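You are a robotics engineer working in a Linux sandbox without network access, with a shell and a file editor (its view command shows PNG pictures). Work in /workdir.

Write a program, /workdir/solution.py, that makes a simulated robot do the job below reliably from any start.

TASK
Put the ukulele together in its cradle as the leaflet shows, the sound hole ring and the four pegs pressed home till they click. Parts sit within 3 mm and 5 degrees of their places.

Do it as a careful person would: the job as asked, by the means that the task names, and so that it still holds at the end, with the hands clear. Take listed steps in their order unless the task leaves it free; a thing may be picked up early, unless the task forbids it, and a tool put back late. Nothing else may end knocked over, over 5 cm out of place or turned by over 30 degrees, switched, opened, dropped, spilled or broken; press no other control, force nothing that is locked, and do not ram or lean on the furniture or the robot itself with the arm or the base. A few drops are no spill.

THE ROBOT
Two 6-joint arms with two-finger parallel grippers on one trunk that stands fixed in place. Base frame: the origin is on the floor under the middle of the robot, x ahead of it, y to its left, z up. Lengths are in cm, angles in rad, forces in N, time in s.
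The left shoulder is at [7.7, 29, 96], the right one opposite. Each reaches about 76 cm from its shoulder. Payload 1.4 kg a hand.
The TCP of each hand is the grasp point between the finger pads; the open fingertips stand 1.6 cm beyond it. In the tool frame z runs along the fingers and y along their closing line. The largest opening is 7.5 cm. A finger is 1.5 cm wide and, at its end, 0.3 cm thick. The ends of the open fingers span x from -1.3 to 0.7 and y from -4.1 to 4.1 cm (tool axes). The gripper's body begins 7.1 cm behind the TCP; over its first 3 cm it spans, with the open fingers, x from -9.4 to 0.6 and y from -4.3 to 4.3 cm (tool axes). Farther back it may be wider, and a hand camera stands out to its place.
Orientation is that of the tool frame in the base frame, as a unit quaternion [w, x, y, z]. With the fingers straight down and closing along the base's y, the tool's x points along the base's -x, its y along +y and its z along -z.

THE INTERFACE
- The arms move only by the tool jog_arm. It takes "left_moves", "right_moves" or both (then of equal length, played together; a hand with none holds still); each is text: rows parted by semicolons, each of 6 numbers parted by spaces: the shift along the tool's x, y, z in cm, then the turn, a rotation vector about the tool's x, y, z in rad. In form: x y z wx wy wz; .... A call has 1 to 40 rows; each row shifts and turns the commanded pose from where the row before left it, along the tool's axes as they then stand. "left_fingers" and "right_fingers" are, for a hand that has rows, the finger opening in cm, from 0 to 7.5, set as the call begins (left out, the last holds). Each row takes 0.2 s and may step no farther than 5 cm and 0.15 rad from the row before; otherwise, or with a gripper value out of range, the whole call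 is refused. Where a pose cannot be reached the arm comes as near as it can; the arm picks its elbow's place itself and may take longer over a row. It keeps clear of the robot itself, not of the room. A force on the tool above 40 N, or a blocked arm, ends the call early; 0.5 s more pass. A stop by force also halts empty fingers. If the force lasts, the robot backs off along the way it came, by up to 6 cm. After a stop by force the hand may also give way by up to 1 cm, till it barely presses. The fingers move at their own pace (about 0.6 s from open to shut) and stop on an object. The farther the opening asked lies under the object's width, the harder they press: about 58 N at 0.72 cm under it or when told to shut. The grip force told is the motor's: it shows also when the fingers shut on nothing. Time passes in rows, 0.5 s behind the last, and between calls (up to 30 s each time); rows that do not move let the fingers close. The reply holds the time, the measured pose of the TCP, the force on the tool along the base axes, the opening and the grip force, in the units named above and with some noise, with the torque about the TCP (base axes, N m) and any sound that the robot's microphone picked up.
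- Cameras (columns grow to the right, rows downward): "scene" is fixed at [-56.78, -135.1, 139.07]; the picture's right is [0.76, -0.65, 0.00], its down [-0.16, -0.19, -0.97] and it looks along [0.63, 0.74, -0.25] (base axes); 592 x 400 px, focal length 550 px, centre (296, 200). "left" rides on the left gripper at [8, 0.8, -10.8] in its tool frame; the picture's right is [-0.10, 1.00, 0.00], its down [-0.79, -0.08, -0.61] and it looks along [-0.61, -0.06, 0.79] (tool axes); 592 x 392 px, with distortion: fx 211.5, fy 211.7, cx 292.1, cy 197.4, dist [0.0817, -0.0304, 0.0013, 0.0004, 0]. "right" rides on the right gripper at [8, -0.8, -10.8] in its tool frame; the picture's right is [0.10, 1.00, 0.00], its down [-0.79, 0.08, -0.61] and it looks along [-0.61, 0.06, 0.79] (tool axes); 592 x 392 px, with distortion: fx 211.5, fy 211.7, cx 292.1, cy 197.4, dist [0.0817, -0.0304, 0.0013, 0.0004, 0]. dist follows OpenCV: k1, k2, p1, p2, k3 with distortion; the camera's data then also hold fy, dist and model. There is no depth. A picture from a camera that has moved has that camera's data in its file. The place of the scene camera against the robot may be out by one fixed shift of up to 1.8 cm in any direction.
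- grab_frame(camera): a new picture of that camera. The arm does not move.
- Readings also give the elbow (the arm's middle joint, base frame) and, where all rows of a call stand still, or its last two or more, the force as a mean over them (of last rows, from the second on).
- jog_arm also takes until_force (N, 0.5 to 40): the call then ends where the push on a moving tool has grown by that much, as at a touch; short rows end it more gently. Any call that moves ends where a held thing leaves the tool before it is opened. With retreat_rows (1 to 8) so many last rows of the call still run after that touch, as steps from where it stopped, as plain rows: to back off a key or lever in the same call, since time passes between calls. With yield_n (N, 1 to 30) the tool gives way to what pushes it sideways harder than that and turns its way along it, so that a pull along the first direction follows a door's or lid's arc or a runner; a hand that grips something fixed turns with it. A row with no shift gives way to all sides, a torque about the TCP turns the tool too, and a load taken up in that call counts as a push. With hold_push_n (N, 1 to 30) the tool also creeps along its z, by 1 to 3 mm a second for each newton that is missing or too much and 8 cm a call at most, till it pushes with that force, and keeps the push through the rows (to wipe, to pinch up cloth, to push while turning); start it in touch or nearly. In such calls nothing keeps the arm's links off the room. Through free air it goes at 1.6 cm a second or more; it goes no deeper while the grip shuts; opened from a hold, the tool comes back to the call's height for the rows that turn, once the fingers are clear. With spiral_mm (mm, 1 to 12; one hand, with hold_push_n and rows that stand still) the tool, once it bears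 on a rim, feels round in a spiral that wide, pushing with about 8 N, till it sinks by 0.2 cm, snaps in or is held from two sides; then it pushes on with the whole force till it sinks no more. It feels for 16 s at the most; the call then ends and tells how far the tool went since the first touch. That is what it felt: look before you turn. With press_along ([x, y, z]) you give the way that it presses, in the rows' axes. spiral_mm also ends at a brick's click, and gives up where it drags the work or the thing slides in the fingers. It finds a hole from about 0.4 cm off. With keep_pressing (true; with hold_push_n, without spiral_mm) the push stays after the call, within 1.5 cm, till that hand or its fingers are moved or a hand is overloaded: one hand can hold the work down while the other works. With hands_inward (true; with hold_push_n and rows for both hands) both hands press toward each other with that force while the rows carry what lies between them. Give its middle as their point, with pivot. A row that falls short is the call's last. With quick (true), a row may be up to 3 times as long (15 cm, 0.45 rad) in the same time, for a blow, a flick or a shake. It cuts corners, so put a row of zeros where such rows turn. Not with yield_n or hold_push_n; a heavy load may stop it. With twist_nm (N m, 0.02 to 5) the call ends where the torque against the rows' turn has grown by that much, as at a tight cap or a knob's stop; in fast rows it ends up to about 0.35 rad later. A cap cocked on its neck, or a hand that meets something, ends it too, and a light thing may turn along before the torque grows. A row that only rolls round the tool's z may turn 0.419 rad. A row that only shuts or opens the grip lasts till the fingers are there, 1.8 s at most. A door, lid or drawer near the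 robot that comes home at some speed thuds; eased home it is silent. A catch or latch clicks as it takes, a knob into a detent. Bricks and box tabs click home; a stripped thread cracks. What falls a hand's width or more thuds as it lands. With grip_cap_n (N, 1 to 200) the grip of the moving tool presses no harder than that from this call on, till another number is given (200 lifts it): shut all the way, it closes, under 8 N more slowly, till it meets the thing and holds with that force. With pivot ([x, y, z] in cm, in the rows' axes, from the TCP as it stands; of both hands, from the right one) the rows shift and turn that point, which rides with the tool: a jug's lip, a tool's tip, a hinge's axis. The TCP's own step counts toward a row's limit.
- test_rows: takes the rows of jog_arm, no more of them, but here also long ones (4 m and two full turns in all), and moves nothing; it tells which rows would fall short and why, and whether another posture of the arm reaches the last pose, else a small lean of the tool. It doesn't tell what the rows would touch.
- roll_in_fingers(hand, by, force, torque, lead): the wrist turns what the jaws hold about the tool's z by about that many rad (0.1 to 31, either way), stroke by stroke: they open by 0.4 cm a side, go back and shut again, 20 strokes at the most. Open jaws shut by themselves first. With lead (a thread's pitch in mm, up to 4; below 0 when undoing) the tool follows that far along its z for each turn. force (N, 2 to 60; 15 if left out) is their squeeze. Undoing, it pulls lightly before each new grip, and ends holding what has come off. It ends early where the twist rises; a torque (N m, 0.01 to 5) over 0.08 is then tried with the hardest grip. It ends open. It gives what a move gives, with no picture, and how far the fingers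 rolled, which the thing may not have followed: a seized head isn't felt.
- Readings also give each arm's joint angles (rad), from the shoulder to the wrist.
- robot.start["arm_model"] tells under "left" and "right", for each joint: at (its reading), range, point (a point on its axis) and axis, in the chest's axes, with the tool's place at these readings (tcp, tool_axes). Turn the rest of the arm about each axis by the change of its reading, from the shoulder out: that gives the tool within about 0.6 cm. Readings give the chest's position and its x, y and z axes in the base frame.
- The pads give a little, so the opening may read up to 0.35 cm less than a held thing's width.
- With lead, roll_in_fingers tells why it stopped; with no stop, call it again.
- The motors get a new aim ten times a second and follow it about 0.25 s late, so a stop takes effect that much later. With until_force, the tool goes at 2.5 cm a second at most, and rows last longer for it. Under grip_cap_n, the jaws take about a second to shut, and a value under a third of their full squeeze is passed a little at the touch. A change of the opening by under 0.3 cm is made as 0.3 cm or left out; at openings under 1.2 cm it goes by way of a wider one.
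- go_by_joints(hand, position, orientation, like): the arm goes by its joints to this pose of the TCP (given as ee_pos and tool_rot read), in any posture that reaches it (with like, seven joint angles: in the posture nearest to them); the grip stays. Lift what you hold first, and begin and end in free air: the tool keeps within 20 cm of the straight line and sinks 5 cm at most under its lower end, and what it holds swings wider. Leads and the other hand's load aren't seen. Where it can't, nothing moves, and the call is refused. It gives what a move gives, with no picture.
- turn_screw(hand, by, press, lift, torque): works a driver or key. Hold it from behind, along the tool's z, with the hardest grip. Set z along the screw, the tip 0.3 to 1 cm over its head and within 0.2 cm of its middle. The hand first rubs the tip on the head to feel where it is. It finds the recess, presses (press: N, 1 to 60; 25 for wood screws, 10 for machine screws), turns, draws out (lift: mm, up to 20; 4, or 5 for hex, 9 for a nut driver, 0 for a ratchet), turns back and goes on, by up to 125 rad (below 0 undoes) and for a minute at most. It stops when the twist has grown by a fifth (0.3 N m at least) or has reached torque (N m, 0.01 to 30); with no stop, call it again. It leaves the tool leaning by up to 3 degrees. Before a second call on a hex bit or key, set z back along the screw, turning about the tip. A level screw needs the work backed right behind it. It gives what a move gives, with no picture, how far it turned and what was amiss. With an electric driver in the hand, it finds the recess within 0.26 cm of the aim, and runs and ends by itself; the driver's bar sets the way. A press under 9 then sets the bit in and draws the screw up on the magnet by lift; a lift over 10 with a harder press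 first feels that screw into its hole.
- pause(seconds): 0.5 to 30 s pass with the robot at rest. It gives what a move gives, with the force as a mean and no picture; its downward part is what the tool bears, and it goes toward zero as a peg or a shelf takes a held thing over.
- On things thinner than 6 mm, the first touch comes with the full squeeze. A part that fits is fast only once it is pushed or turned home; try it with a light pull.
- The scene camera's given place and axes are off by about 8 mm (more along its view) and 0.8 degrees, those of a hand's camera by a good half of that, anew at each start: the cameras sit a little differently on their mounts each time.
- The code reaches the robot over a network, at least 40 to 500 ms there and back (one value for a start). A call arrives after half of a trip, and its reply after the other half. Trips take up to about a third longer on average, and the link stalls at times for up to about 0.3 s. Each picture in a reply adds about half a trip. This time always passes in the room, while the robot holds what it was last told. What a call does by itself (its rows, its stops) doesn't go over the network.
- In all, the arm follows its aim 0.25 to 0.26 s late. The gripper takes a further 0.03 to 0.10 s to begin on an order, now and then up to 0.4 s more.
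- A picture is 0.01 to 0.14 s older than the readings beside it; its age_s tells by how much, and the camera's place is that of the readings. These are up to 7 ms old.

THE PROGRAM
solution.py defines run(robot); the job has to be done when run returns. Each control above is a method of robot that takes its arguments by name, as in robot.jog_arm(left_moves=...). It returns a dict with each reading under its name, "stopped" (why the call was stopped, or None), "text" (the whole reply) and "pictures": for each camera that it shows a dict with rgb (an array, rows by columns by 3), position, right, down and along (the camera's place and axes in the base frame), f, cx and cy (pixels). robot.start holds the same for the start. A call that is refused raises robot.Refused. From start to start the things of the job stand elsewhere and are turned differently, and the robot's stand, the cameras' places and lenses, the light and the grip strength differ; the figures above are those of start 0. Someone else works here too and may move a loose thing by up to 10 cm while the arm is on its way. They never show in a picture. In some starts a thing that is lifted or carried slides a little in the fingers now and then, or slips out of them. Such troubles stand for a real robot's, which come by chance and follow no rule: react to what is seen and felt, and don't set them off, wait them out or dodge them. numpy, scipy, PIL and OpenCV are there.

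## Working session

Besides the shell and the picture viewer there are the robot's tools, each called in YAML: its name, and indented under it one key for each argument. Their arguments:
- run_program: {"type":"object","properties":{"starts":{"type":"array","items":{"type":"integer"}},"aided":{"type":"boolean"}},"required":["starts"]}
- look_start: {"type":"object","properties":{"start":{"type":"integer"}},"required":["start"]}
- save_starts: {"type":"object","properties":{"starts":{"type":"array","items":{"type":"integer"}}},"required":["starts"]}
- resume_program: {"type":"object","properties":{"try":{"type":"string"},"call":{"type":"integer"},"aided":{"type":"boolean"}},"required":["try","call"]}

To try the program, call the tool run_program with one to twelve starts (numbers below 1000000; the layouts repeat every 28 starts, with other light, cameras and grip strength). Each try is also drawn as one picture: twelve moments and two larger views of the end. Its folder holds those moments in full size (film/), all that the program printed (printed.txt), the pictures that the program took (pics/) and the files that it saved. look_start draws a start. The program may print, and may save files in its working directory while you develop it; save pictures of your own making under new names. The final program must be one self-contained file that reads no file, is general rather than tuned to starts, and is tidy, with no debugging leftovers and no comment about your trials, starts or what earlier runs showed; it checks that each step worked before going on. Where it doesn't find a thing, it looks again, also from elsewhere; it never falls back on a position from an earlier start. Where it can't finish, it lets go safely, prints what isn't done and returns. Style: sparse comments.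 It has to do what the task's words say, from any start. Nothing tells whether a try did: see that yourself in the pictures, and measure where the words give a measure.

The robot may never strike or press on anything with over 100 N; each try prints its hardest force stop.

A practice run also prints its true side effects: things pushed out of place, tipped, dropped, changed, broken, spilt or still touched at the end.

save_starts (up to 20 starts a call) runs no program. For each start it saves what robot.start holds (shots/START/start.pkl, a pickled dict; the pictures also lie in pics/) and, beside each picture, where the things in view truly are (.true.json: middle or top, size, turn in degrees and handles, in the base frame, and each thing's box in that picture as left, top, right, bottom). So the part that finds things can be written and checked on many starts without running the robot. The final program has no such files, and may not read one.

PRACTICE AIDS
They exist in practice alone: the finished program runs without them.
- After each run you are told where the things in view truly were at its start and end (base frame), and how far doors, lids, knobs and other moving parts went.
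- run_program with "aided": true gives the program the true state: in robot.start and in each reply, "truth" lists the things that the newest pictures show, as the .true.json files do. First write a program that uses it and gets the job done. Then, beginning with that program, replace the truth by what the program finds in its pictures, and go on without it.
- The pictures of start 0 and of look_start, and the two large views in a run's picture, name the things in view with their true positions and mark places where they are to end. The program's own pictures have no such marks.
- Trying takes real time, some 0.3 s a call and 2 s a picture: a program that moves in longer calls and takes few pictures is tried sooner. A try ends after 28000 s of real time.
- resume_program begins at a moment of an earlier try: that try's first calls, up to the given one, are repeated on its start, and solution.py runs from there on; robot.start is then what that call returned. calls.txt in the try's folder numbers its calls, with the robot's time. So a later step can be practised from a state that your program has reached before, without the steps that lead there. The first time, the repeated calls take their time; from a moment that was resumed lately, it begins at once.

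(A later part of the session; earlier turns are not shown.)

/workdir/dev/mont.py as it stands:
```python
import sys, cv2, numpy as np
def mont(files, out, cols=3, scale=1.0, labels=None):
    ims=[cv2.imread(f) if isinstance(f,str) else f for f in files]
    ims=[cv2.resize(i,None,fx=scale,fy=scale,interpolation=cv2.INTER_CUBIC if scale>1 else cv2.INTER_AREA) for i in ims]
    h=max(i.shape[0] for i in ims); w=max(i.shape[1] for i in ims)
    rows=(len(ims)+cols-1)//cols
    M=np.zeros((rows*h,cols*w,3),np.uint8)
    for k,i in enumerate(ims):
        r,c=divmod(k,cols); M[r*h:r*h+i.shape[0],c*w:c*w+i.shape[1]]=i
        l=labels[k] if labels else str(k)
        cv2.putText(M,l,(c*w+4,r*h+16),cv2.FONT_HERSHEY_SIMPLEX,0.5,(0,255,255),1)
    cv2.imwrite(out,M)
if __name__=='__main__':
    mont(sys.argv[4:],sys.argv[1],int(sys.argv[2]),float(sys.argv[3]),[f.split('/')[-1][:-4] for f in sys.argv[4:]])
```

```bash
cd /workdir; cat > solution.py <<'E'
import numpy as np, os, sys, time, pickle
from scipy.spatial.transform import Rotation as Rot

def quatR(q):
    return Rot.from_quat([q[1],q[2],q[3],q[0]]).as_matrix()

def run(robot):
    print(os.getcwd(), os.listdir('.'), os.cpu_count(), [m for m in dir(robot) if not m.startswith('_')])
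    s=robot.start
    print(s.keys())
    for i in range(2):
        t=time.time()
        r=robot.jog_arm(left_moves="0 0 0 0 0 0;0 0 0 0 0 0")
        print(time.time()-t, r['text'], list(r['pictures']), r.keys())
    r=robot.jog_arm(left_moves="0 0 -2 0 0 0;0 0 -2 0 0 0")
    print(r['text'])
    r=robot.jog_arm(left_moves="0 0 2 0 0 0;0 0 2 0 0 0")
    print(r['text'])
    for i in range(6):
        r=robot.jog_arm(left_moves="0.1 0 0 0 0 0")
        print(r['left_ee_pos'],r['left_tool_rot'],r['left_contact_force'])
    for i in range(6):
        r=robot.jog_arm(left_moves="0 0.1 0 0 0 0")
        print(r['left_ee_pos'],r['left_tool_rot'],r['left_contact_force'])
    t=time.time()
    r=robot.grab_frame(camera='left')
    print(time.time()-t,r['text'],r.keys())
    print({k:v for k,v in r['pictures']['left'].items() if k!='rgb'})
    print(r.get('truth'))
    r=robot.test_rows(left_moves="-40 0 0 0 0 0;-20 0 0 0 0 0")
    print(r)
    r=robot.pause(seconds=0.5)
    print(r['text'])
E
```

```text
(no output)
```

run_program:
  starts: [13]
  aided: true

```text
start 13: the program ran to its end; ended at 19 s after 19 calls; force stops 0; side effects: none; picture: runs/004_start13/film.png
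truly, at the start (base frame, cm): ukulele neck middle [40.6, -7.2, 76.2], turned -27.0 degrees; ukulele fretboard middle [30.0, 35.0, 76.0], turned -90.0 degrees; ebony string nut middle [44.5, 43.5, 76.2], turned -90.0 degrees; ukulele bridge middle [26.7, 18.5, 75.4], turned 11.0 degrees; bridge saddle middle [49.8, 41.2, 75.4], turned 61.0 degrees; sound hole ring middle [37.7, 41.2, 75.4], turned 74.0 degrees; friction peg middle [41.3, -25.0, 76.5], turned 0.0 degrees; friction peg middle [45.5, -25.0, 76.5], turned 0.0 degrees; friction peg middle [49.7, -25.0, 76.5], turned 0.0 degrees; friction peg middle [53.9, -25.0, 76.5], turned 0.0 degrees; ukulele body middle [48.0, 23.0, 78.0], turned -90.0 degrees; ukulele work board middle [41.5, 9.0, 76.9], turned -90.0 degrees; green patch plug middle [50.5, -43.6, 74.7], turned -90.0 degrees; yellow patch plug middle [50.5, -39.4, 74.7], turned -90.0 degrees; green patch plug middle [50.5, -47.8, 74.7], turned -90.0 degrees; yellow patch plug middle [50.5, -35.2, 74.7], turned -90.0 degrees
truly, at the end (base frame, cm): ukulele neck middle [40.6, -7.2, 76.2], turned -27.0 degrees; ukulele fretboard middle [30.0, 35.0, 76.0], turned -90.0 degrees; ebony string nut middle [44.5, 43.5, 76.2], turned -90.0 degrees; ukulele bridge middle [26.7, 18.5, 75.4], turned 11.0 degrees; bridge saddle middle [49.8, 41.2, 75.4], turned 61.0 degrees; sound hole ring middle [37.7, 41.2, 75.4], turned 74.0 degrees; friction peg middle [41.3, -25.0, 76.5], turned 0.0 degrees; friction peg middle [45.5, -25.0, 76.5], turned 0.0 degrees; friction peg middle [49.7, -25.0, 76.5], turned 0.0 degrees; friction peg middle [53.9, -25.0, 76.5], turned 0.0 degrees; ukulele body middle [48.0, 23.0, 78.0], turned -90.0 degrees; ukulele work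 board middle [41.5, 9.0, 76.9], turned -90.0 degrees; green patch plug middle [50.5, -43.6, 74.7], turned -90.0 degrees; yellow patch plug middle [50.5, -39.4, 74.7], turned -90.0 degrees; green patch plug middle [50.5, -47.8, 74.7], turned -90.0 degrees; yellow patch plug middle [50.5, -35.2, 74.7], turned -90.0 degrees
, 'tilt': 0, 'foot_top_z': [74.9, 75.8]}, {'name': 'bridge saddle', 'centre': [49.8, 41.2, 75.4], 'size': [0.3, 4.4, 1.1], 'yaw': 61.0, 'tilt': 0, 'foot_top_z': [74.9, 76.0]}, {'name': 'sound hole ring', 'centre': [37.7, 41.2, 75.4], 'size': [5.6, 5.6, 1.1], 'yaw': 74.0, 'tilt': 0, 'foot_top_z': [74.9, 76.0]}, {'name': 'friction peg', 'centre': [41.3, -25.0, 76.5], 'size': [1.9, 1.1, 7.3], 'yaw': 0.0, 'tilt': 90, 'foot_top_z': [75.9, 77.0]}, {'name': 'friction peg', 'centre': [45.5, -25.0, 76.5], 'size': [1.9, 1.1, 7.3], 'yaw': 0.0, 'tilt': 90, 'foot_top_z': [75.9, 77.0]}, {'name': 'friction peg', 'centre': [49.7, -25.0, 76.5], 'size': [1.9, 1.1, 7.3], 'yaw': 0.0, 'tilt': 90, 'foot_top_z': [75.9, 77.0]}, {'name': 'friction peg', 'centre': [53.9, -25.0, 76.5], 'size': [1.9, 1.1, 7.3], 'yaw': 0.0, 'tilt': 90, 'foot_top_z': [75.9, 77.0]}, {'name': 'ukulele body', 'centre': [48.0, 23.0, 78.0], 'size': [24.0, 16.0, 6.2], 'yaw': -90.0, 'tilt': 0, 'foot_top_z': [74.9, 81.1]}, {'name': 'ukulele work board', 'centre': [41.5, 9.0, 76.9], 'size': [80.0, 32.0, 5.8], 'yaw': -90.0, 'tilt': 0, 'foot_top_z': [74.0, 79.8]}, {'name': 'green patch plug', 'centre': [50.5, -43.6, 74.7], 'size': [1.4, 1.4, 7.0], 'yaw': -90.0, 'tilt': 90, 'foot_top_z': [74.0, 75.4]}, {'name': 'yellow patch plug', 'centre': [50.5, -39.4, 74.7], 'size': [1.4, 1.4, 7.0], 'yaw': -90.0, 'tilt': 90, 'foot_top_z': [74.0, 75.4]}, {'name': 'green patch plug', 'centre': [50.5, -47.8, 74.7], 'size': [1.4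, 1.4, 7.0], 'yaw': -90.0, 'tilt': 90, 'foot_top_z': [74.0, 75.4]}, {'name': 'yellow patch plug', 'centre': [50.5, -35.2, 74.7], 'size': [1.4, 1.4, 7.0], 'yaw': -90.0, 'tilt': 90, 'foot_top_z': [74.0, 75.4]}], 'pictures': {}}
time_s: 18.5
left_ee_pos: [32.21, 22.61, 98.65]
left_tool_rot: [-0.004, -0.001, 1.0, 0.003]
left_contact_force: [1.1, 0.2, 0.5]
left_mean force: [0.82, -0.67, 0.19]
left_wrist_torque: [-0.04, 0.02, 0.02]
left_opening: 7.51
left_finger_force: 0.0
left_joint angles: [0.239, 0.171, 0.0, 1.614, 1.365, 1.576, 0.241]
left_elbow: [12.31, 28.5, 122.0]
right_ee_pos: [28.86, -42.38, 98.46]
right_tool_rot: [-0.001, 0.003, 1.0, -0.006]
right_contact_force: [-0.4, -0.4, -0.5]
right_mean force: [0.01, -0.17, -0.08]
right_wrist_torque: [0.0, 0.0, 0.02]
right_opening: 7.51
right_finger_force: 0.0
right_joint angles: [-0.421, 0.099, 0.0, 1.702, 1.335, 1.583, -0.414]
right_elbow: [10.21, -31.92, 122.29]
chest position: [0.01, -0.01, 95.97]
chest axes: [[1.0, 0.0, 0.0], [0.0, 1.0, 0.0], [0.0, 0.0, 1.0]]
```

```bash
cd /workdir; ls -R runs/004_start13 | head -60; cut -c1-400 runs/004_start13/printed.txt | grep -v -E "^(right_|chest|left_elbow|left_finger|left_opening)" | head -70; cat runs/004_start13/calls.txt | head
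```

```text
runs/004_start13:
calls.txt
film
film.png
pics
printed.txt
solution.py

runs/004_start13/film:
00_0s.png
01_0s.png
02_6s.png
03_6s.png
04_6s.png
05_12s.png
06_12s.png
07_17s.png
08_17s.png
09_17s.png
10_19s.png
11_19s.png

runs/004_start13/pics:
000_left.json
000_left.png
000_right.json
000_right.png
000_scene.json
000_scene.png
019_left.json
019_left.png
/workdir/runs/004_start13 ['.link', 'solution.py', 'printed.txt', 'pics'] 2 ['Refused', 'start']
dict_keys(['stopped', 'text', 'time_s', 'left_ee_pos', 'left_tool_rot', 'left_contact_force', 'left_wrist_torque', 'left_opening', 'left_finger_force', 'left_joint angles', 'left_elbow', 'right_ee_pos', 'right_tool_rot', 'right_contact_force', 'right_wrist_torque', 'right_opening', 'right_finger_force', 'right_joint angles', 'right_elbow', 'chest position', 'chest axes', 'truth', 'pictures', 'arm_
1.0092227458953857 time_s: 1.1
left_ee_pos: [32.66, 22.2, 98.83]
left_tool_rot: [0.0, 0.001, 1.0, 0.003]
left_contact_force: [0.0, 0.4, -0.6]
left_mean force: [-0.34, 0.13, -0.17]
left_wrist_torque: [-0.02, 0.0, 0.02]
left_joint angles: [0.248, 0.185, 0.0, 1.59, 1.367, 1.576, 0.246]
left joints allow a turn about the tool's z of: [2.443, -1.92]
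1.1019361019134521 time_s: 2.3
left_ee_pos: [32.66, 22.2, 98.83]
left_tool_rot: [0.0, 0.001, 1.0, 0.003]
left_contact_force: [-0.8, 0.3, -0.3]
left_mean force: [-0.12, -0.01, 0.0]
left_wrist_torque: [0.04, -0.01, -0.04]
left_joint angles: [0.248, 0.185, 0.0, 1.59, 1.367, 1.576, 0.246]
left joints allow a turn about the tool's z of: [2.443, -1.92]
time_s: 3.4
left_ee_pos: [32.62, 22.29, 102.85]
left_tool_rot: [0.002, 0.001, 1.0, 0.002]
left_contact_force: [-3.5, 1.7, -2.2]
left_wrist_torque: [-0.02, -0.05, -0.02]
left_joint angles: [0.246, 0.197, 0.0, 1.414, 1.529, 1.576, 0.246]
left joints allow a turn about the tool's z of: [2.443, -1.92]
time_s: 4.6
left_ee_pos: [32.76, 22.22, 98.59]
left_tool_rot: [-0.003, 0.001, 1.0, 0.004]
left_contact_force: [2.8, -1.5, 1.5]
left_wrist_torque: [-0.01, -0.03, -0.01]
left_joint angles: [0.248, 0.195, 0.0, 1.59, 1.367, 1.576, 0.246]
left joints allow a turn about the tool's z of: [2.443, -1.92]
[32.75, 22.23, 98.58] [-0.004, 0.001, 1.0, 0.004] [2.4, -0.9, 0.8]
[32.62, 22.22, 98.66] [-0.003, 0.001, 1.0, 0.004] [1.4, 0.1, 0.4]
[32.6, 22.2, 98.71] [-0.002, 0.002, 1.0, 0.003] [1.0, -0.4, 0.2]
[32.5, 22.22, 98.68] [-0.003, 0.001, 1.0, 0.003] [0.8, -0.8, 0.8]
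[32.5, 22.24, 98.74] [-0.002, 0.001, 1.0, 0.003] [1.9, 0.0, 0.7]
[32.33, 22.31, 98.68] [-0.003, 0.001, 1.0, 0.004] [3.4, -0.2, 0.4]
[32.31, 22.27, 98.67] [-0.003, 0.002, 1.0, 0.004] [1.7, -1.3, -0.3]
[32.25, 22.34, 98.64] [-0.003, 0.001, 1.0, 0.004] [1.2, -0.2, 1.3]
[32.25, 22.38, 98.65] [-0.004, 0.0, 1.0, 0.003] [1.9, -0.6, 1.4]
[32.27, 22.44, 98.68] [-0.003, 0.0, 1.0, 0.003] [-0.3, -1.4, 0.1]
[32.18, 22.5, 98.66] [-0.003, 0.0, 1.0, 0.003] [2.4, -0.9, 0.1]
[32.21, 22.6, 98.65] [-0.004, 0.0, 1.0, 0.003] [0.5, -0.6, 1.2]
0.7654147148132324 taken dict_keys(['stopped', 'text', 'taken', 'truth', 'pictures'])
{'position': array([ 24.28,  23.38, 109.56]), 'right': array([0.0969, 0.9953, 0.0069]), 'down': array([ 0.7917, -0.0813,  0.6055]), 'along': array([ 0.6032, -0.0533, -0.7958]), 'f': 211.5, 'cx': 292.1, 'cy': 197.4, 'fy': 211.7, 'dist': array([ 0.0817, -0.0304,  0.0013,  0.0004,  0.    ]), 'model': 'radial', 'age_s': 0.036}
[{'name': 'ukulele neck', 'centre': [40.6, -7.2, 76.2], 'size': [31.5, 4.6, 4.7], 'yaw': -27.0, 'tilt': 5, 'foot_top_z': [72.6, 79.9]}, {'name': 'ukulele fretboard', 'centre': [30.0, 35.0, 76.0], 'size': [21.0, 4.6, 0.6], 'yaw': -90.0, 'tilt': 0, 'foot_top_z': [75.7, 76.2]}, {'name': 'ebony string nut', 'centre': [44.5, 43.5, 76.2], 'size': [0.5, 3.6, 1.1], 'yaw': -90.0, 'tilt': 0, 'foot_top_z': [
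{'stopped': None, 'text': 'left hand would fall short: row 1, 2 (row 1: joint 4 at its end (1 is at the shoulder); short by 29.0 cm and 0.0 rad; no clear posture reaches the last pose from here)', 'left hand would fall short': 'row 1, 2 (row 1: joint 4 at its end (1 is at the shoulder); short by 29.0 cm and 0.0 rad; no clear posture reaches the last pose from here)', 'truth': [{'name': 'ukulele ne
time_s: 18.5
left_ee_pos: [32.21, 22.61, 98.65]
left_tool_rot: [-0.004, -0.001, 1.0, 0.003]
left_contact_force: [1.1, 0.2, 0.5]
left_mean force: [0.82, -0.67, 0.19]
left_wrist_torque: [-0.04, 0.02, 0.02]
left_joint angles: [0.239, 0.171, 0.0, 1.614, 1.365, 1.576, 0.241]
1 1.1 s jog_arm
2 2.3 s jog_arm
3 3.4 s jog_arm
4 4.6 s jog_arm
5 5.6 s jog_arm
6 6.6 s jog_arm
7 7.6 s jog_arm
8 8.6 s jog_arm
9 9.6 s jog_arm
10 10.6 s jog_arm
```

View /workdir/runs/004_start13/film.png

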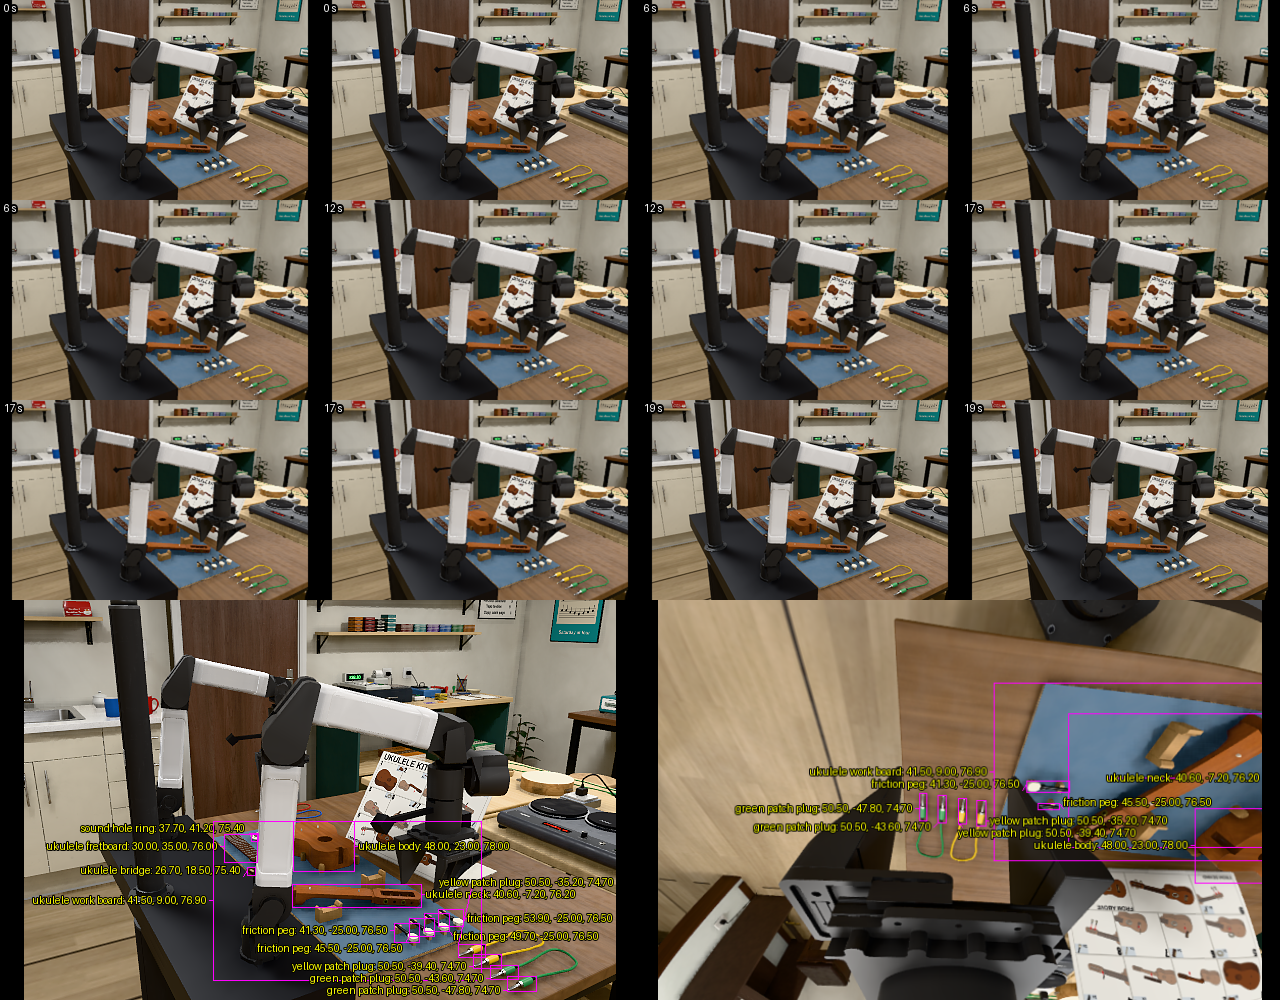

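```bash
cd /workdir; cat > dev/xlib.py <<'E'
import numpy as np, pickle, cv2
from scipy.spatial.transform import Rotation as Rot
np.set_printoptions(precision=2,suppress=True,linewidth=150)
def quatR(q): return Rot.from_quat([q[1],q[2],q[3],q[0]]).as_matrix()
def rv(v): return Rot.from_rotvec(v).as_matrix()
def logR(R): return Rot.from_matrix(R).as_rotvec()
DOWN=np.diag([-1.,1,-1])
def ori(yaw=0,pitch=0,roll=0):
    # pitch>0: fingers point forward
    return rv([0,0,np.radians(yaw)])@rv([0,-np.radians(pitch),0])@rv([np.radians(roll),0,0])@DOWN
class Arm:
    def __init__(s,robot,side):
        s.r=robot; s.side=side; s.last=robot.start
        s.p=np.array(robot.start[side+'_ee_pos']); s.R=quatR(robot.start[side+'_tool_rot']); s.log=[]
    def meas(s): return np.array(s.last[s.side+'_ee_pos']),quatR(s.last[s.side+'_tool_rot'])
    def goto(s,p,R=None,step=3.,fingers=None,tail=0,**kw):
        p=np.array(p,float); R=s.R if R is None else R
        w=logR(s.R.T@R); n=int(max(1,np.ceil(np.linalg.norm(p-s.p)/step),np.ceil(np.linalg.norm(w)/0.12)))
        rows=[];Rc=s.R
        for i in range(n):
            d=Rc.T@(p-s.p)/n; rows.append(' '.join('%.5f'%v for v in [*d,*(w/n)])); Rc=Rc@rv(w/n)
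        rows+=['0 0 0 0 0 0']*tail
        if fingers is not None: kw[s.side+'_fingers']=fingers
        for i in range(0,len(rows),40):
            s.last=s.r.jog_arm(**{s.side+'_moves':';'.join(rows[i:i+40])},**kw)
            if s.last['stopped']: print('STOP',s.last['stopped']); s.p,s.R=s.meas(); return s.last
        s.p,s.R=p,R
        return s.last
    def show(s,t=''):
        p,R=s.meas(); l=s.last
        print(t,'cmd',s.p,'err',p-s.p,np.degrees(logR(R@s.R.T)),'F',l[s.side+'_contact_force'],'open',l[s.side+'_opening'],l[s.side+'_finger_force'],'q',l[s.side+'_joint angles'])
    def snap(s,name,cam=None):
        r=s.r.grab_frame(camera=cam or s.side); pic=r['pictures'][cam or s.side]
        pickle.dump(dict(pic=pic,truth=r.get('truth'),last={k:v for k,v in s.last.items() if k not in('pictures','truth')},side=s.side),open(name+'.pkl','wb'))
        cv2.imwrite(name+'.png',pic['rgb'][::-1,::-1,::-1] if (cam or s.side)!='scene' else pic['rgb'][:,:,::-1])
        return pic
E
cat > solution.py <<'E'
import sys; sys.path.insert(0,'/workdir/dev')
from xlib import *
def run(robot):
    L=Arm(robot,'left'); R=Arm(robot,'right')
    L.goto([32,38,102],ori())
    R.goto([35,-10,102],ori(20,0)); R.show()
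    R.goto([48,0,104],ori(10,60)); R.show(); R.snap('a0')
    R.goto([56,4,104],ori(0,70)); R.show(); R.snap('a1')
    R.snap('s0','scene')
E
```

```text
(no output)
```

run_program:
  starts: [13]

```text
start 13: the program ran to its end; ended at 10 s after 7 calls; force stops 0; side effects: none; picture: runs/005_start13/film.png
truly, at the start (base frame, cm): ukulele neck middle [40.6, -7.2, 76.2], turned -27.0 degrees; ukulele fretboard middle [30.0, 35.0, 76.0], turned -90.0 degrees; ebony string nut middle [44.5, 43.5, 76.2], turned -90.0 degrees; ukulele bridge middle [26.7, 18.5, 75.4], turned 11.0 degrees; bridge saddle middle [49.8, 41.2, 75.4], turned 61.0 degrees; sound hole ring middle [37.7, 41.2, 75.4], turned 74.0 degrees; friction peg middle [41.3, -25.0, 76.5], turned 0.0 degrees; friction peg middle [45.5, -25.0, 76.5], turned 0.0 degrees; friction peg middle [49.7, -25.0, 76.5], turned 0.0 degrees; friction peg middle [53.9, -25.0, 76.5], turned 0.0 degrees; ukulele body middle [48.0, 23.0, 78.0], turned -90.0 degrees; ukulele work board middle [41.5, 9.0, 76.9], turned -90.0 degrees; green patch plug middle [50.5, -43.6, 74.7], turned -90.0 degrees; yellow patch plug middle [50.5, -39.4, 74.7], turned -90.0 degrees; green patch plug middle [50.5, -47.8, 74.7], turned -90.0 degrees; yellow patch plug middle [50.5, -35.2, 74.7], turned -90.0 degrees
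truly, at the end (base frame, cm): ukulele neck middle [40.6, -7.2, 76.2], turned -27.0 degrees; ukulele fretboard middle [30.0, 35.0, 76.0], turned -90.0 degrees; ebony string nut middle [44.5, 43.5, 76.2], turned -90.0 degrees; ukulele bridge middle [26.7, 18.5, 75.4], turned 11.0 degrees; bridge saddle middle [49.8, 41.2, 75.4], turned 61.0 degrees; sound hole ring middle [37.7, 41.2, 75.4], turned 74.0 degrees; friction peg middle [41.3, -25.0, 76.5], turned 0.0 degrees; friction peg middle [45.5, -25.0, 76.5], turned 0.0 degrees; friction peg middle [49.7, -25.0, 76.5], turned 0.0 degrees; friction peg middle [53.9, -25.0, 76.5], turned 0.0 degrees; ukulele kit leaflet middle [73.1, 9.4, 87.3], turned -83.0 degrees; ukulele body middle [48.0, 23.0, 78.0], turned -90.0 degrees; ukulele work board middle [41.5, 9.0, 76.9], turned -90.0 degrees; blue patch plug middle [50.5, 53.2, 74.7], turned -90.0 degrees; blue patch plug middle [50.5, 57.4, 74.7], turned -90.0 degrees; red patch plug middle [50.5, 61.6, 74.7], turned -90.0 degrees
 cmd [ 35. -10. 102.] err [-0.82 -3.78 -0.35] [ 0.55 -0.48 -2.05] F [-2.7, -1.5, -1.8] open 7.51 0.0 q [0.496, 0.382, 0.0, 1.22, 1.527, 1.566, 0.182]
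 cmd [ 48.   0. 104.] err [-0.31 -4.01 -0.35] [ 0.77  0.05 -2.4 ] F [1.2, 1.1, 1.5] open 7.51 0.1 q [0.686, 0.19, 0.0, 1.7, 0.274, 2.039, 0.311]
 cmd [ 56.   4. 104.] err [-0.37 -4.6  -0.2 ] [ 0.65  0.2  -1.92] F [-3.3, -2.4, -1.3] open 7.51 0.0 q [0.696, 0.497, 0.0, 1.403, 0.127, 2.244, 0.309]
```

```bash
cd /workdir; python3 dev/mont.py dev/m.png 1 2.5 runs/005_start13/a0.png runs/005_start13/a1.png
```

```text
(no output)
```

View /workdir/dev/m.png

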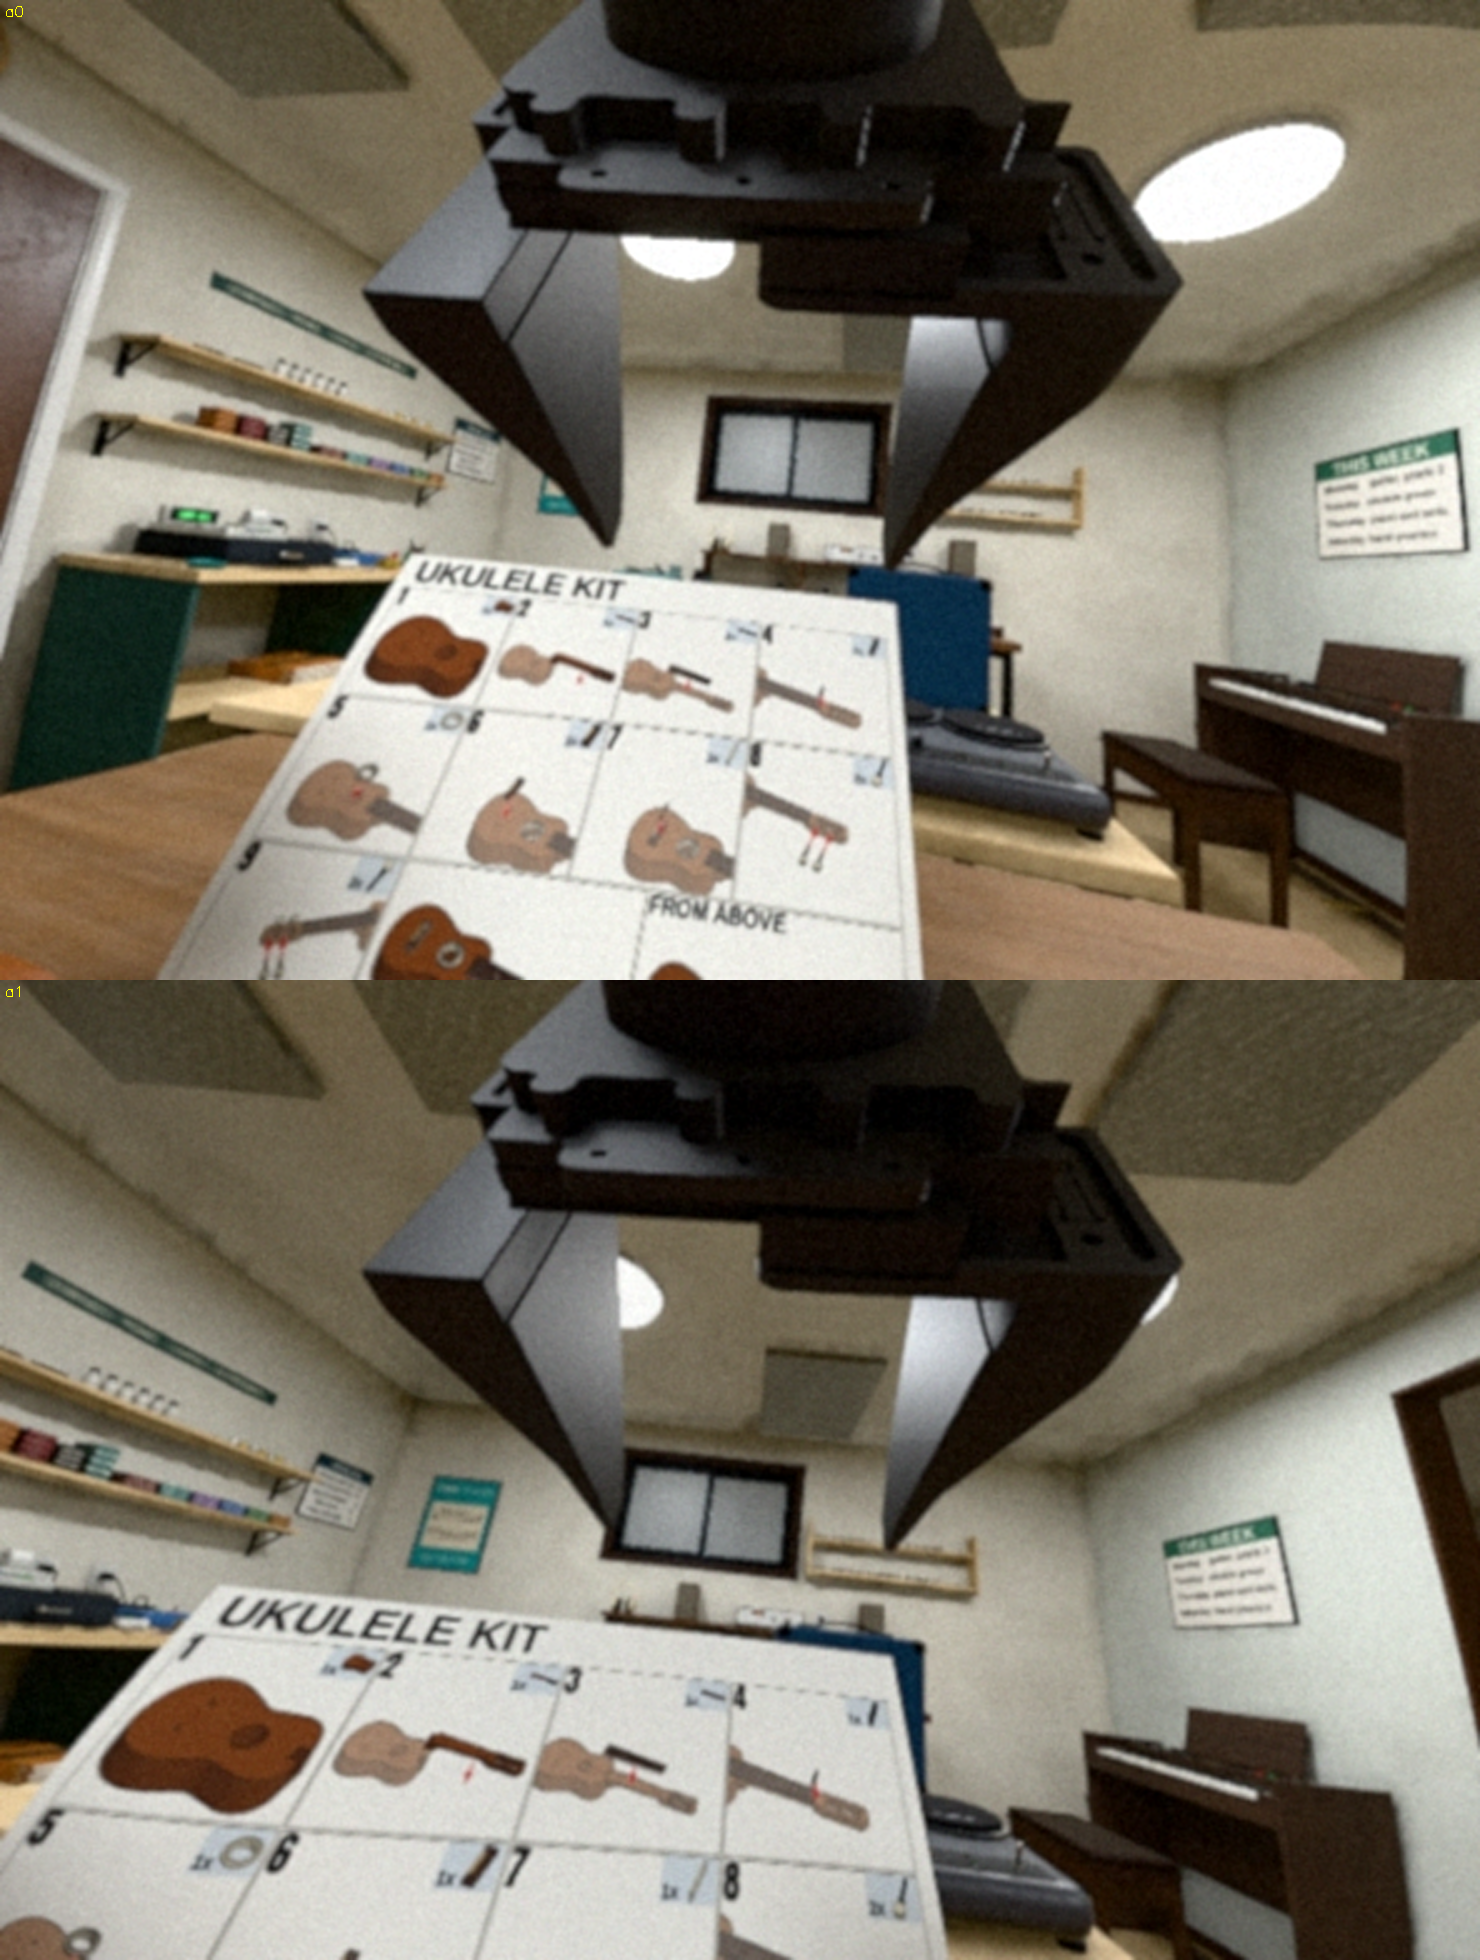

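```bash
cd /workdir; cat > solution.py <<'E'
import sys; sys.path.insert(0,'/workdir/dev')
from xlib import *
def run(robot):
    L=Arm(robot,'left'); R=Arm(robot,'right')
    L.goto([32,38,102],ori()); L.show('L')
    L.goto([32,38,102],ori(),tail=3); L.show('L')
    R.goto([35,-10,102],ori(20,0)); R.show(); print(R.last['text'][:900])
    R.goto(R.p,tail=3); R.show()
    R.goto(R.p,tail=3); R.show()
    R.goto([35,-20,102],ori(20,0),step=1.5); R.show()
    R.goto(R.p,tail=3); R.show()
    R.goto([35,-10,102],ori(20,0),step=1.5); R.show()
    R.goto(R.p,tail=3); R.show()
    R.goto([35,-20,102],ori(20,0),step=0.7); R.show()
    R.goto([35,-10,102],ori(20,0),step=0.7); R.show()
    R.goto([55,0,98],ori(7,40),step=1.5); R.show(); R.goto(R.p,tail=3); R.show()
    for i,(y,z,x) in enumerate([(3,98,66),(14,98,65),(14,90,62),(3,90,63)]):
        R.goto([x,y,z],ori(7,40),step=1.5,tail=2); R.show(); R.snap('a%d'%i)
E
```

```text
(no output)
```

run_program:
  starts: [41]

```text
start 41: the program ran to its end; ended at 36 s after 21 calls; force stops 0; side effects: none; picture: runs/006_start41/film.png
truly, at the start (base frame, cm): ukulele neck middle [40.6, -7.2, 76.2], turned -27.0 degrees; ukulele fretboard middle [30.0, 35.0, 76.0], turned -90.0 degrees; ebony string nut middle [44.5, 43.5, 76.2], turned -90.0 degrees; ukulele bridge middle [26.7, 18.5, 75.4], turned 11.0 degrees; bridge saddle middle [49.8, 41.2, 75.4], turned 61.0 degrees; sound hole ring middle [37.7, 41.2, 75.4], turned 74.0 degrees; friction peg middle [41.3, -25.0, 76.5], turned 0.0 degrees; friction peg middle [45.5, -25.0, 76.5], turned 0.0 degrees; friction peg middle [49.7, -25.0, 76.5], turned 0.0 degrees; friction peg middle [53.9, -25.0, 76.5], turned 0.0 degrees; ukulele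 body middle [48.0, 23.0, 78.0], turned -90.0 degrees; ukulele work board middle [41.5, 9.0, 76.9], turned -90.0 degrees; green patch plug middle [50.5, -43.6, 74.7], turned -90.0 degrees; yellow patch plug middle [50.5, -39.4, 74.7], turned -90.0 degrees; green patch plug middle [50.5, -47.8, 74.7], turned -90.0 degrees; yellow patch plug middle [50.5, -35.2, 74.7], turned -90.0 degrees
truly, at the end (base frame, cm): ukulele neck middle [40.6, -7.2, 76.2], turned -27.0 degrees; ukulele fretboard middle [30.0, 35.0, 76.0], turned -90.0 degrees; ebony string nut middle [44.5, 43.5, 76.2], turned -90.0 degrees; ukulele bridge middle [26.7, 18.5, 75.4], turned 11.0 degrees; bridge saddle middle [49.8, 41.2, 75.4], turned 61.0 degrees; sound hole ring middle [37.7, 41.2, 75.4], turned 74.0 degrees; friction peg middle [41.3, -25.0, 76.5], turned 0.0 degrees; friction peg middle [45.5, -25.0, 76.5], turned 0.0 degrees; friction peg middle [49.7, -25.0, 76.5], turned 0.0 degrees; friction peg middle [53.9, -25.0, 76.5], turned 0.0 degrees; yellow patch plug middle [50.5, -35.2, 74.7], turned -90.0 degrees; yellow pedal lead middle [61.4, -37.3, 74.3]; ukulele kit leaflet middle [73.1, 9.4, 87.3], turned -83.0 degrees; yellow patch plug middle [50.5, -39.4, 74.7], turned -90.0 degrees; ukulele work board middle [41.5, 9.0, 76.9], turned -90.0 degrees; ukulele body middle [48.0, 23.0, 78.0], turned -90.0 degrees
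ning: 7.51
right_finger_force: 0.0
right_joint angles: [0.494, 0.384, 0.0, 1.22, 1.527, 1.567, 0.18]
right_elbow: [16.5, -24.4, 120.5]
right hand out of reach, approached as far as the arm can: row 11 (row 11: joint 4 at its end (1 is at the shoulder); short by 1.0 cm and 0.017 rad)
right joints allow a turn about the tool's z of: [1.92, -2.269]
chest position: [-0.0, 0.01, 96.01]
chest axes: [[1.0, 0.0, 0.0], [0.0,
 cmd [ 35. -10. 102.] err [-0.77 -3.84 -0.44] [ 0.44 -0.5  -2.05] F [-2.2, -1.3, -0.6] open 7.51 0.0 q [0.494, 0.384, 0.0, 1.22, 1.525, 1.567, 0.18]
 cmd [ 35. -10. 102.] err [-0.77 -3.8  -0.44] [ 0.44 -0.5  -2.05] F [-0.3, -1.0, -0.1] open 7.51 0.1 q [0.496, 0.384, 0.0, 1.22, 1.525, 1.567, 0.18]
 cmd [ 35. -20. 102.] err [-1.15 -3.43 -0.79] [-0.15  0.21 -2.39] F [2.8, 0.7, 1.0] open 7.51 0.1 q [0.243, 0.234, 0.0, 1.436, 1.477, 1.573, -0.065]
 cmd [ 35. -20. 102.] err [-1.16 -3.44 -0.79] [-0.15  0.21 -2.39] F [1.0, 0.6, 0.3] open 7.51 0.0 q [0.243, 0.234, 0.0, 1.436, 1.477, 1.573, -0.065]
 cmd [ 35. -10. 102.] err [-0.84 -3.74 -0.44] [ 0.42 -0.39 -2.05] F [-2.2, -1.4, -1.1] open 7.51 0.2 q [0.497, 0.384, 0.0, 1.222, 1.525, 1.567, 0.185]
 cmd [ 35. -10. 102.] err [-0.84 -3.73 -0.43] [ 0.44 -0.5  -1.94] F [-2.9, -1.3, -0.7] open 7.51 0.0 q [0.497, 0.384, 0.0, 1.222, 1.525, 1.567, 0.185]
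 cmd [ 35. -20. 102.] err [-1.18 -3.57 -0.75] [-0.17  0.32 -2.39] F [1.7, -0.2, 1.0] open 7.51 0.1 q [0.237, 0.234, 0.0, 1.435, 1.478, 1.573, -0.07]
 cmd [ 35. -10. 102.] err [-0.83 -3.68 -0.48] [ 0.44 -0.5  -2.17] F [0.6, -0.7, 0.0] open 7.51 0.0 q [0.499, 0.384, 0.0, 1.223, 1.524, 1.567, 0.185]
 cmd [55.  0. 98.] err [-0.72 -4.66 -0.31] [ 0.18  0.09 -1.81] F [-3.9, -3.5, -1.1] open 7.51 0.1 q [0.541, 0.663, 0.0, 1.054, 0.778, 1.852, 0.358]
 cmd [55.  0. 98.] err [-0.72 -4.66 -0.29] [ 0.22  0.1  -1.92] F [-3.4, -2.6, 0.1] open 7.51 0.0 q [0.541, 0.663, 0.0, 1.054, 0.778, 1.852, 0.358]
 cmd [66.  3. 98.] err [-6.76 -6.23  0.15] [ 0.59 -1.08 -2.42] F [-1.8, -0.6, 0.1] open 7.51 0.0 q [0.518, 1.061, 0.0, 0.321, 1.089, 1.848, 0.344]
 cmd [65. 14. 98.] err [ -5.72 -17.13   0.03] [ 0.55 -0.97 -2.31] F [-1.6, -0.7, 0.8] open 7.51 0.1 q [0.518, 1.082, 0.0, 0.283, 1.107, 1.848, 0.344]
 cmd [62. 14. 90.] err [ -5.92 -17.24  -1.47] [-0.38  0.89 -1.75] F [2.5, 1.5, 0.1] open 7.51 0.1 q [0.546, 0.812, 0.0, 1.159, 0.543, 1.855, 0.36]
 cmd [63.  3. 90.] err [ -6.3 -17.   -1.2] [-0.34  0.57 -2.48] F [1.5, 1.0, 0.6] open 7.51 0.0 q [0.342, 0.625, 0.0, 1.473, 0.372, 1.738, 0.202]
```

save_starts:
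  starts: [41,69,97,125,153,181,209,237,47,75,103,131,29,57,85,113,141,169,197,225]

```text
shots/41: start.pkl, pics/000_scene.true.json, pics/000_right.true.json, pics/000_left.true.json
shots/69: start.pkl, pics/000_scene.true.json, pics/000_right.true.json, pics/000_left.true.json
shots/97: start.pkl, pics/000_scene.true.json, pics/000_right.true.json, pics/000_left.true.json
shots/125: start.pkl, pics/000_scene.true.json, pics/000_right.true.json, pics/000_left.true.json
shots/153: start.pkl, pics/000_scene.true.json, pics/000_right.true.json, pics/000_left.true.json
shots/181: start.pkl, pics/000_scene.true.json, pics/000_right.true.json, pics/000_left.true.json
shots/209: start.pkl, pics/000_scene.true.json, pics/000_right.true.json, pics/000_left.true.json
shots/237: start.pkl, pics/000_scene.true.json, pics/000_right.true.json, pics/000_left.true.json
shots/47: start.pkl, pics/000_scene.true.json, pics/000_right.true.json, pics/000_left.true.json
shots/75: start.pkl, pics/000_scene.true.json, pics/000_right.true.json, pics/000_left.true.json
shots/103: start.pkl, pics/000_scene.true.json, pics/000_right.true.json, pics/000_left.true.json
shots/131: start.pkl, pics/000_scene.true.json, pics/000_right.true.json, pics/000_left.true.json
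shots/29: start.pkl, pics/000_scene.true.json, pics/000_right.true.json, pics/000_left.true.json
shots/57: start.pkl, pics/000_scene.true.json, pics/000_right.true.json, pics/000_left.true.json
shots/85: start.pkl, pics/000_scene.true.json, pics/000_right.true.json, pics/000_left.true.json
shots/113: start.pkl, pics/000_scene.true.json, pics/000_right.true.json, pics/000_left.true.json
shots/141: start.pkl, pics/000_scene.true.json, pics/000_right.true.json, pics/000_left.true.json
shots/169: start.pkl, pics/000_scene.true.json, pics/000_right.true.json, pics/000_left.true.json
shots/197: start.pkl, pics/000_scene.true.json, pics/000_right.true.json, pics/000_left.true.json
shots/225: start.pkl, pics/000_scene.true.json, pics/000_right.true.json, pics/000_left.true.json
```

```bash
cd /workdir; cat >> dev/xlib.py <<'E'

UP,FORE,FOFF,W12,TOOL=26.4,25.22,0.2401,7.39,np.array([4.4,0,16.64])
LIM=np.array([[-2.583,3.019],[-1.535,2.059],[0.035,3.054],[-1.535,1.535],[0.035,3.106],[-2.059,2.059]])
def fk(side,q):
    sg=-1 if side=='left' else 1
    Rz=rv([0,0,sg*q[0]]); a=q[1];b=q[1]+q[2]-FOFF;c=q[1]+q[2]+q[3]
    d=lambda t:np.array([np.sin(t),0,np.cos(t)])
    w=np.array([6,-30*sg,96])+Rz@(np.array([2.,0,0])+UP*d(a)+FORE*d(b)+W12*d(c))
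    R=Rz@rv([0,c,0])@rv([sg*(q[4]-np.pi/2),0,0])@rv([0,0,sg*q[5]])
    return w+R@TOOL,R
def ik(side,p,R):
    sg=-1 if side=='left' else 1
    w=p-R@TOOL-np.array([6,-30*sg,96]); az=np.arctan2(w[1],w[0])
    M=rv([0,0,-az])@R
    c=np.arctan2(M[0,2],M[2,2])
    if c<-np.pi/2: c+=2*np.pi
    e=np.arcsin(np.clip(-M[1,2],-1,1)); roll=np.arctan2(M[1,0],M[1,1])
    r=np.hypot(w[0],w[1])-2-W12*np.sin(c); z=w[2]-W12*np.cos(c); D=np.hypot(r,z)
    k=np.arccos(np.clip((D*D-UP*UP-FORE*FORE)/(2*UP*FORE),-1,1))
    a=np.arctan2(r,z)-np.arctan2(FORE*np.sin(k),UP+FORE*np.cos(k))
    q=np.array([sg*az,a,k+FOFF,c-a-k-FOFF,np.pi/2+sg*e,sg*roll])
    return q,UP+FORE-D,min((q-LIM[:,0]).min(),(LIM[:,1]-q).min())
E
cat > dev/t1.py <<'E'
import sys; sys.path.insert(0,'/workdir/dev')
from xlib import *
import glob,os
for f in sorted(glob.glob('runs/00[56]*/a*.pkl'))+['shots/0/start.pkl','shots/1/start.pkl','shots/12/start.pkl']:
    d=pickle.load(open(f,'rb')); l=d.get('last',d)
    for side in('left','right'):
        q=np.delete(l[side+'_joint angles'],2); p,R=fk(side,q); pm,Rm=np.array(l[side+'_ee_pos']),quatR(l[side+'_tool_rot'])
        print(side,p-pm,np.degrees(logR(R@Rm.T)),np.abs(ik(side,pm,Rm)[0]-q).max().round(3))
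res=[]
for d in glob.glob('shots/*'):
    s=pickle.load(open(d+'/start.pkl','rb')); o=[int(os.path.basename(d))]
    for c in('left','right'):
        g=cv2.cvtColor(s['pictures'][c]['rgb'],cv2.COLOR_RGB2GRAY).astype(np.float32)
        g1=np.hypot(cv2.Sobel(g,-1,1,0),cv2.Sobel(g,-1,0,1)); b=cv2.GaussianBlur(g,(0,0),2); g2=np.hypot(cv2.Sobel(b,-1,1,0),cv2.Sobel(b,-1,0,1))
        o+= [round(float(np.percentile(g1,99.5)/np.percentile(g2,99.5)),2), round(float(np.median(np.abs(g-cv2.GaussianBlur(g,(0,0),1)))),2),int(g.mean())]
    res.append(o)
for o in sorted(res): print(o[0],o[0]%28,o[1:],end=' | ')
E
python3 dev/t1.py
```

```text
left [-0.01  0.01 -0.01] [0.02 0.14 0.06] 0.002
right [ 0.01 -0.    0.04] [ 0.   -0.   -0.12] 0.002
left [-0.01  0.01 -0.02] [0.02 0.14 0.06] 0.002
right [ 0.03 -0.06  0.04] [ 0.   -0.07 -0.05] 0.001
left [ 0.01  0.01 -0.04] [ 0.03  0.06 -0.06] 0.001
right [ 0.02 -0.01  0.  ] [-0.04  0.03 -0.02] 0.026
left [ 0.01  0.01 -0.04] [ 0.03  0.06 -0.06] 0.001
right [ 0.04 -0.08  0.01] [-0.03 -0.03 -0.12] 0.001
left [ 0.02  0.02 -0.03] [ 0.04  0.   -0.06] 0.001
right [ 0.02 -0.04 -0.07] [-0.04  0.05 -0.03] 0.002
left [ 0.01  0.02 -0.03] [ 0.04  0.   -0.06] 0.001
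right [0.02 0.04 0.04] [ 0.13 -0.07  0.09] 0.002
left [-0.04 -0.   -0.  ] [ 0.02  0.02 -0.12] 0.001
right [-0.02  0.05  0.  ] [ 0.11  0.03 -0.  ] 0.001
left [-0.04  0.02 -0.  ] [0.03 0.12 0.  ] 0.002
right [0.02 0.03 0.02] [ 0.01 -0.05  0.11] 0.001
left [ 0.   -0.   -0.02] [-0.    0.03  0.  ] 0.001
right [0.03 0.06 0.03] [ 0.03 -0.09  0.12] 0.002
0 0 [1.98, 1.21, 109, 2.17, 1.49, 120] | 1 1 [2.34, 1.18, 139, 1.97, 0.9, 120] | 2 2 [2.14, 0.93, 105, 1.83, 1.14, 92] | 3 3 [1.84, 0.89, 118, 2.14, 0.75, 109] | 4 4 [2.54, 0.88, 113, 2.32, 0.98, 125] | 5 5 [1.96, 0.73, 115, 2.18, 0.71, 118] | 6 6 [2.44, 0.71, 103, 1.86, 0.77, 100] | 7 7 [2.67, 1.43, 103, 2.27, 0.9, 121] | 8 8 [2.18, 0.92, 109, 2.08, 0.82, 115] | 9 9 [1.87, 1.45, 104, 2.35, 0.69, 118] | 10 10 [2.3, 1.27, 112, 2.6, 1.39, 138] | 11 11 [2.04, 0.89, 95, 2.37, 1.16, 107] | 12 12 [1.98, 0.75, 121, 2.31, 0.72, 121] | 13 13 [2.44, 1.56, 111, 1.98, 1.47, 108] | 14 14 [1.84, 0.64, 99, 2.19, 0.88, 105] | 15 15 [2.03, 0.7, 103, 2.18, 1.42, 103] | 16 16 [2.32, 1.1, 92, 2.56, 0.79, 103] | 17 17 [1.9, 0.81, 112, 2.1, 0.91, 109] | 18 18 [2.17, 0.93, 105, 2.0, 1.03, 109] | 19 19 [2.16, 1.61, 94, 2.37, 0.92, 82] | 20 20 [2.04, 1.26, 115, 2.28, 0.8, 108] | 21 21 [2.16, 1.3, 107, 2.15, 1.53, 125] | 22 22 [2.22, 0.83, 98, 2.51, 0.96, 100] | 23 23 [2.14, 1.23, 105, 1.88, 1.48, 106] | 24 24 [1.89, 1.15, 91, 2.24, 0.77, 99] | 25 25 [2.08, 1.19, 103, 2.16, 1.37, 117] | 26 26 [2.07, 0.85, 93, 2.39, 1.0, 106] | 27 27 [2.15, 0.73, 112, 2.57, 0.82, 110] | 29 1 [2.18, 1.63, 119, 2.09, 0.72, 113] | 41 13 [2.17, 1.0, 112, 2.13, 0.98, 120] | 47 19 [2.28, 1.17, 92, 2.61, 0.78, 99] | 57 1 [2.13, 1.37, 105, 2.35, 0.67, 89] | 69 13 [2.25, 0.73, 98, 2.03, 1.08, 111] | 75 19 [2.39, 0.69, 102, 1.95, 1.55, 117] | 85 1 [2.03, 0.79, 101, 1.81, 0.99, 90]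 | 97 13 [2.39, 1.13, 106, 1.94, 0.62, 101] | 103 19 [2.47, 0.76, 118, 1.98, 0.94, 115] | 113 1 [2.05, 1.52, 95, 2.16, 0.96, 96] | 125 13 [2.23, 0.92, 109, 2.26, 1.48, 104] | 131 19 [2.15, 0.8, 124, 2.35, 1.06, 126] | 141 1 [1.93, 0.61, 101, 2.1, 1.1, 111] | 153 13 [1.95, 1.22, 109, 2.33, 0.9, 98] | 169 1 [2.02, 0.76, 116, 2.16, 1.14, 104] | 181 13 [2.64, 0.77, 109, 1.98, 1.46, 129] | 197 1 [1.77, 0.79, 121, 1.9, 0.71, 123] | 209 13 [1.93, 0.96, 113, 1.85, 0.57, 122] | 225 1 [2.19, 0.98, 101, 2.57, 1.55, 104] | 237 13 [1.95, 1.56, 121, 2.13, 1.1, 117] | 
```

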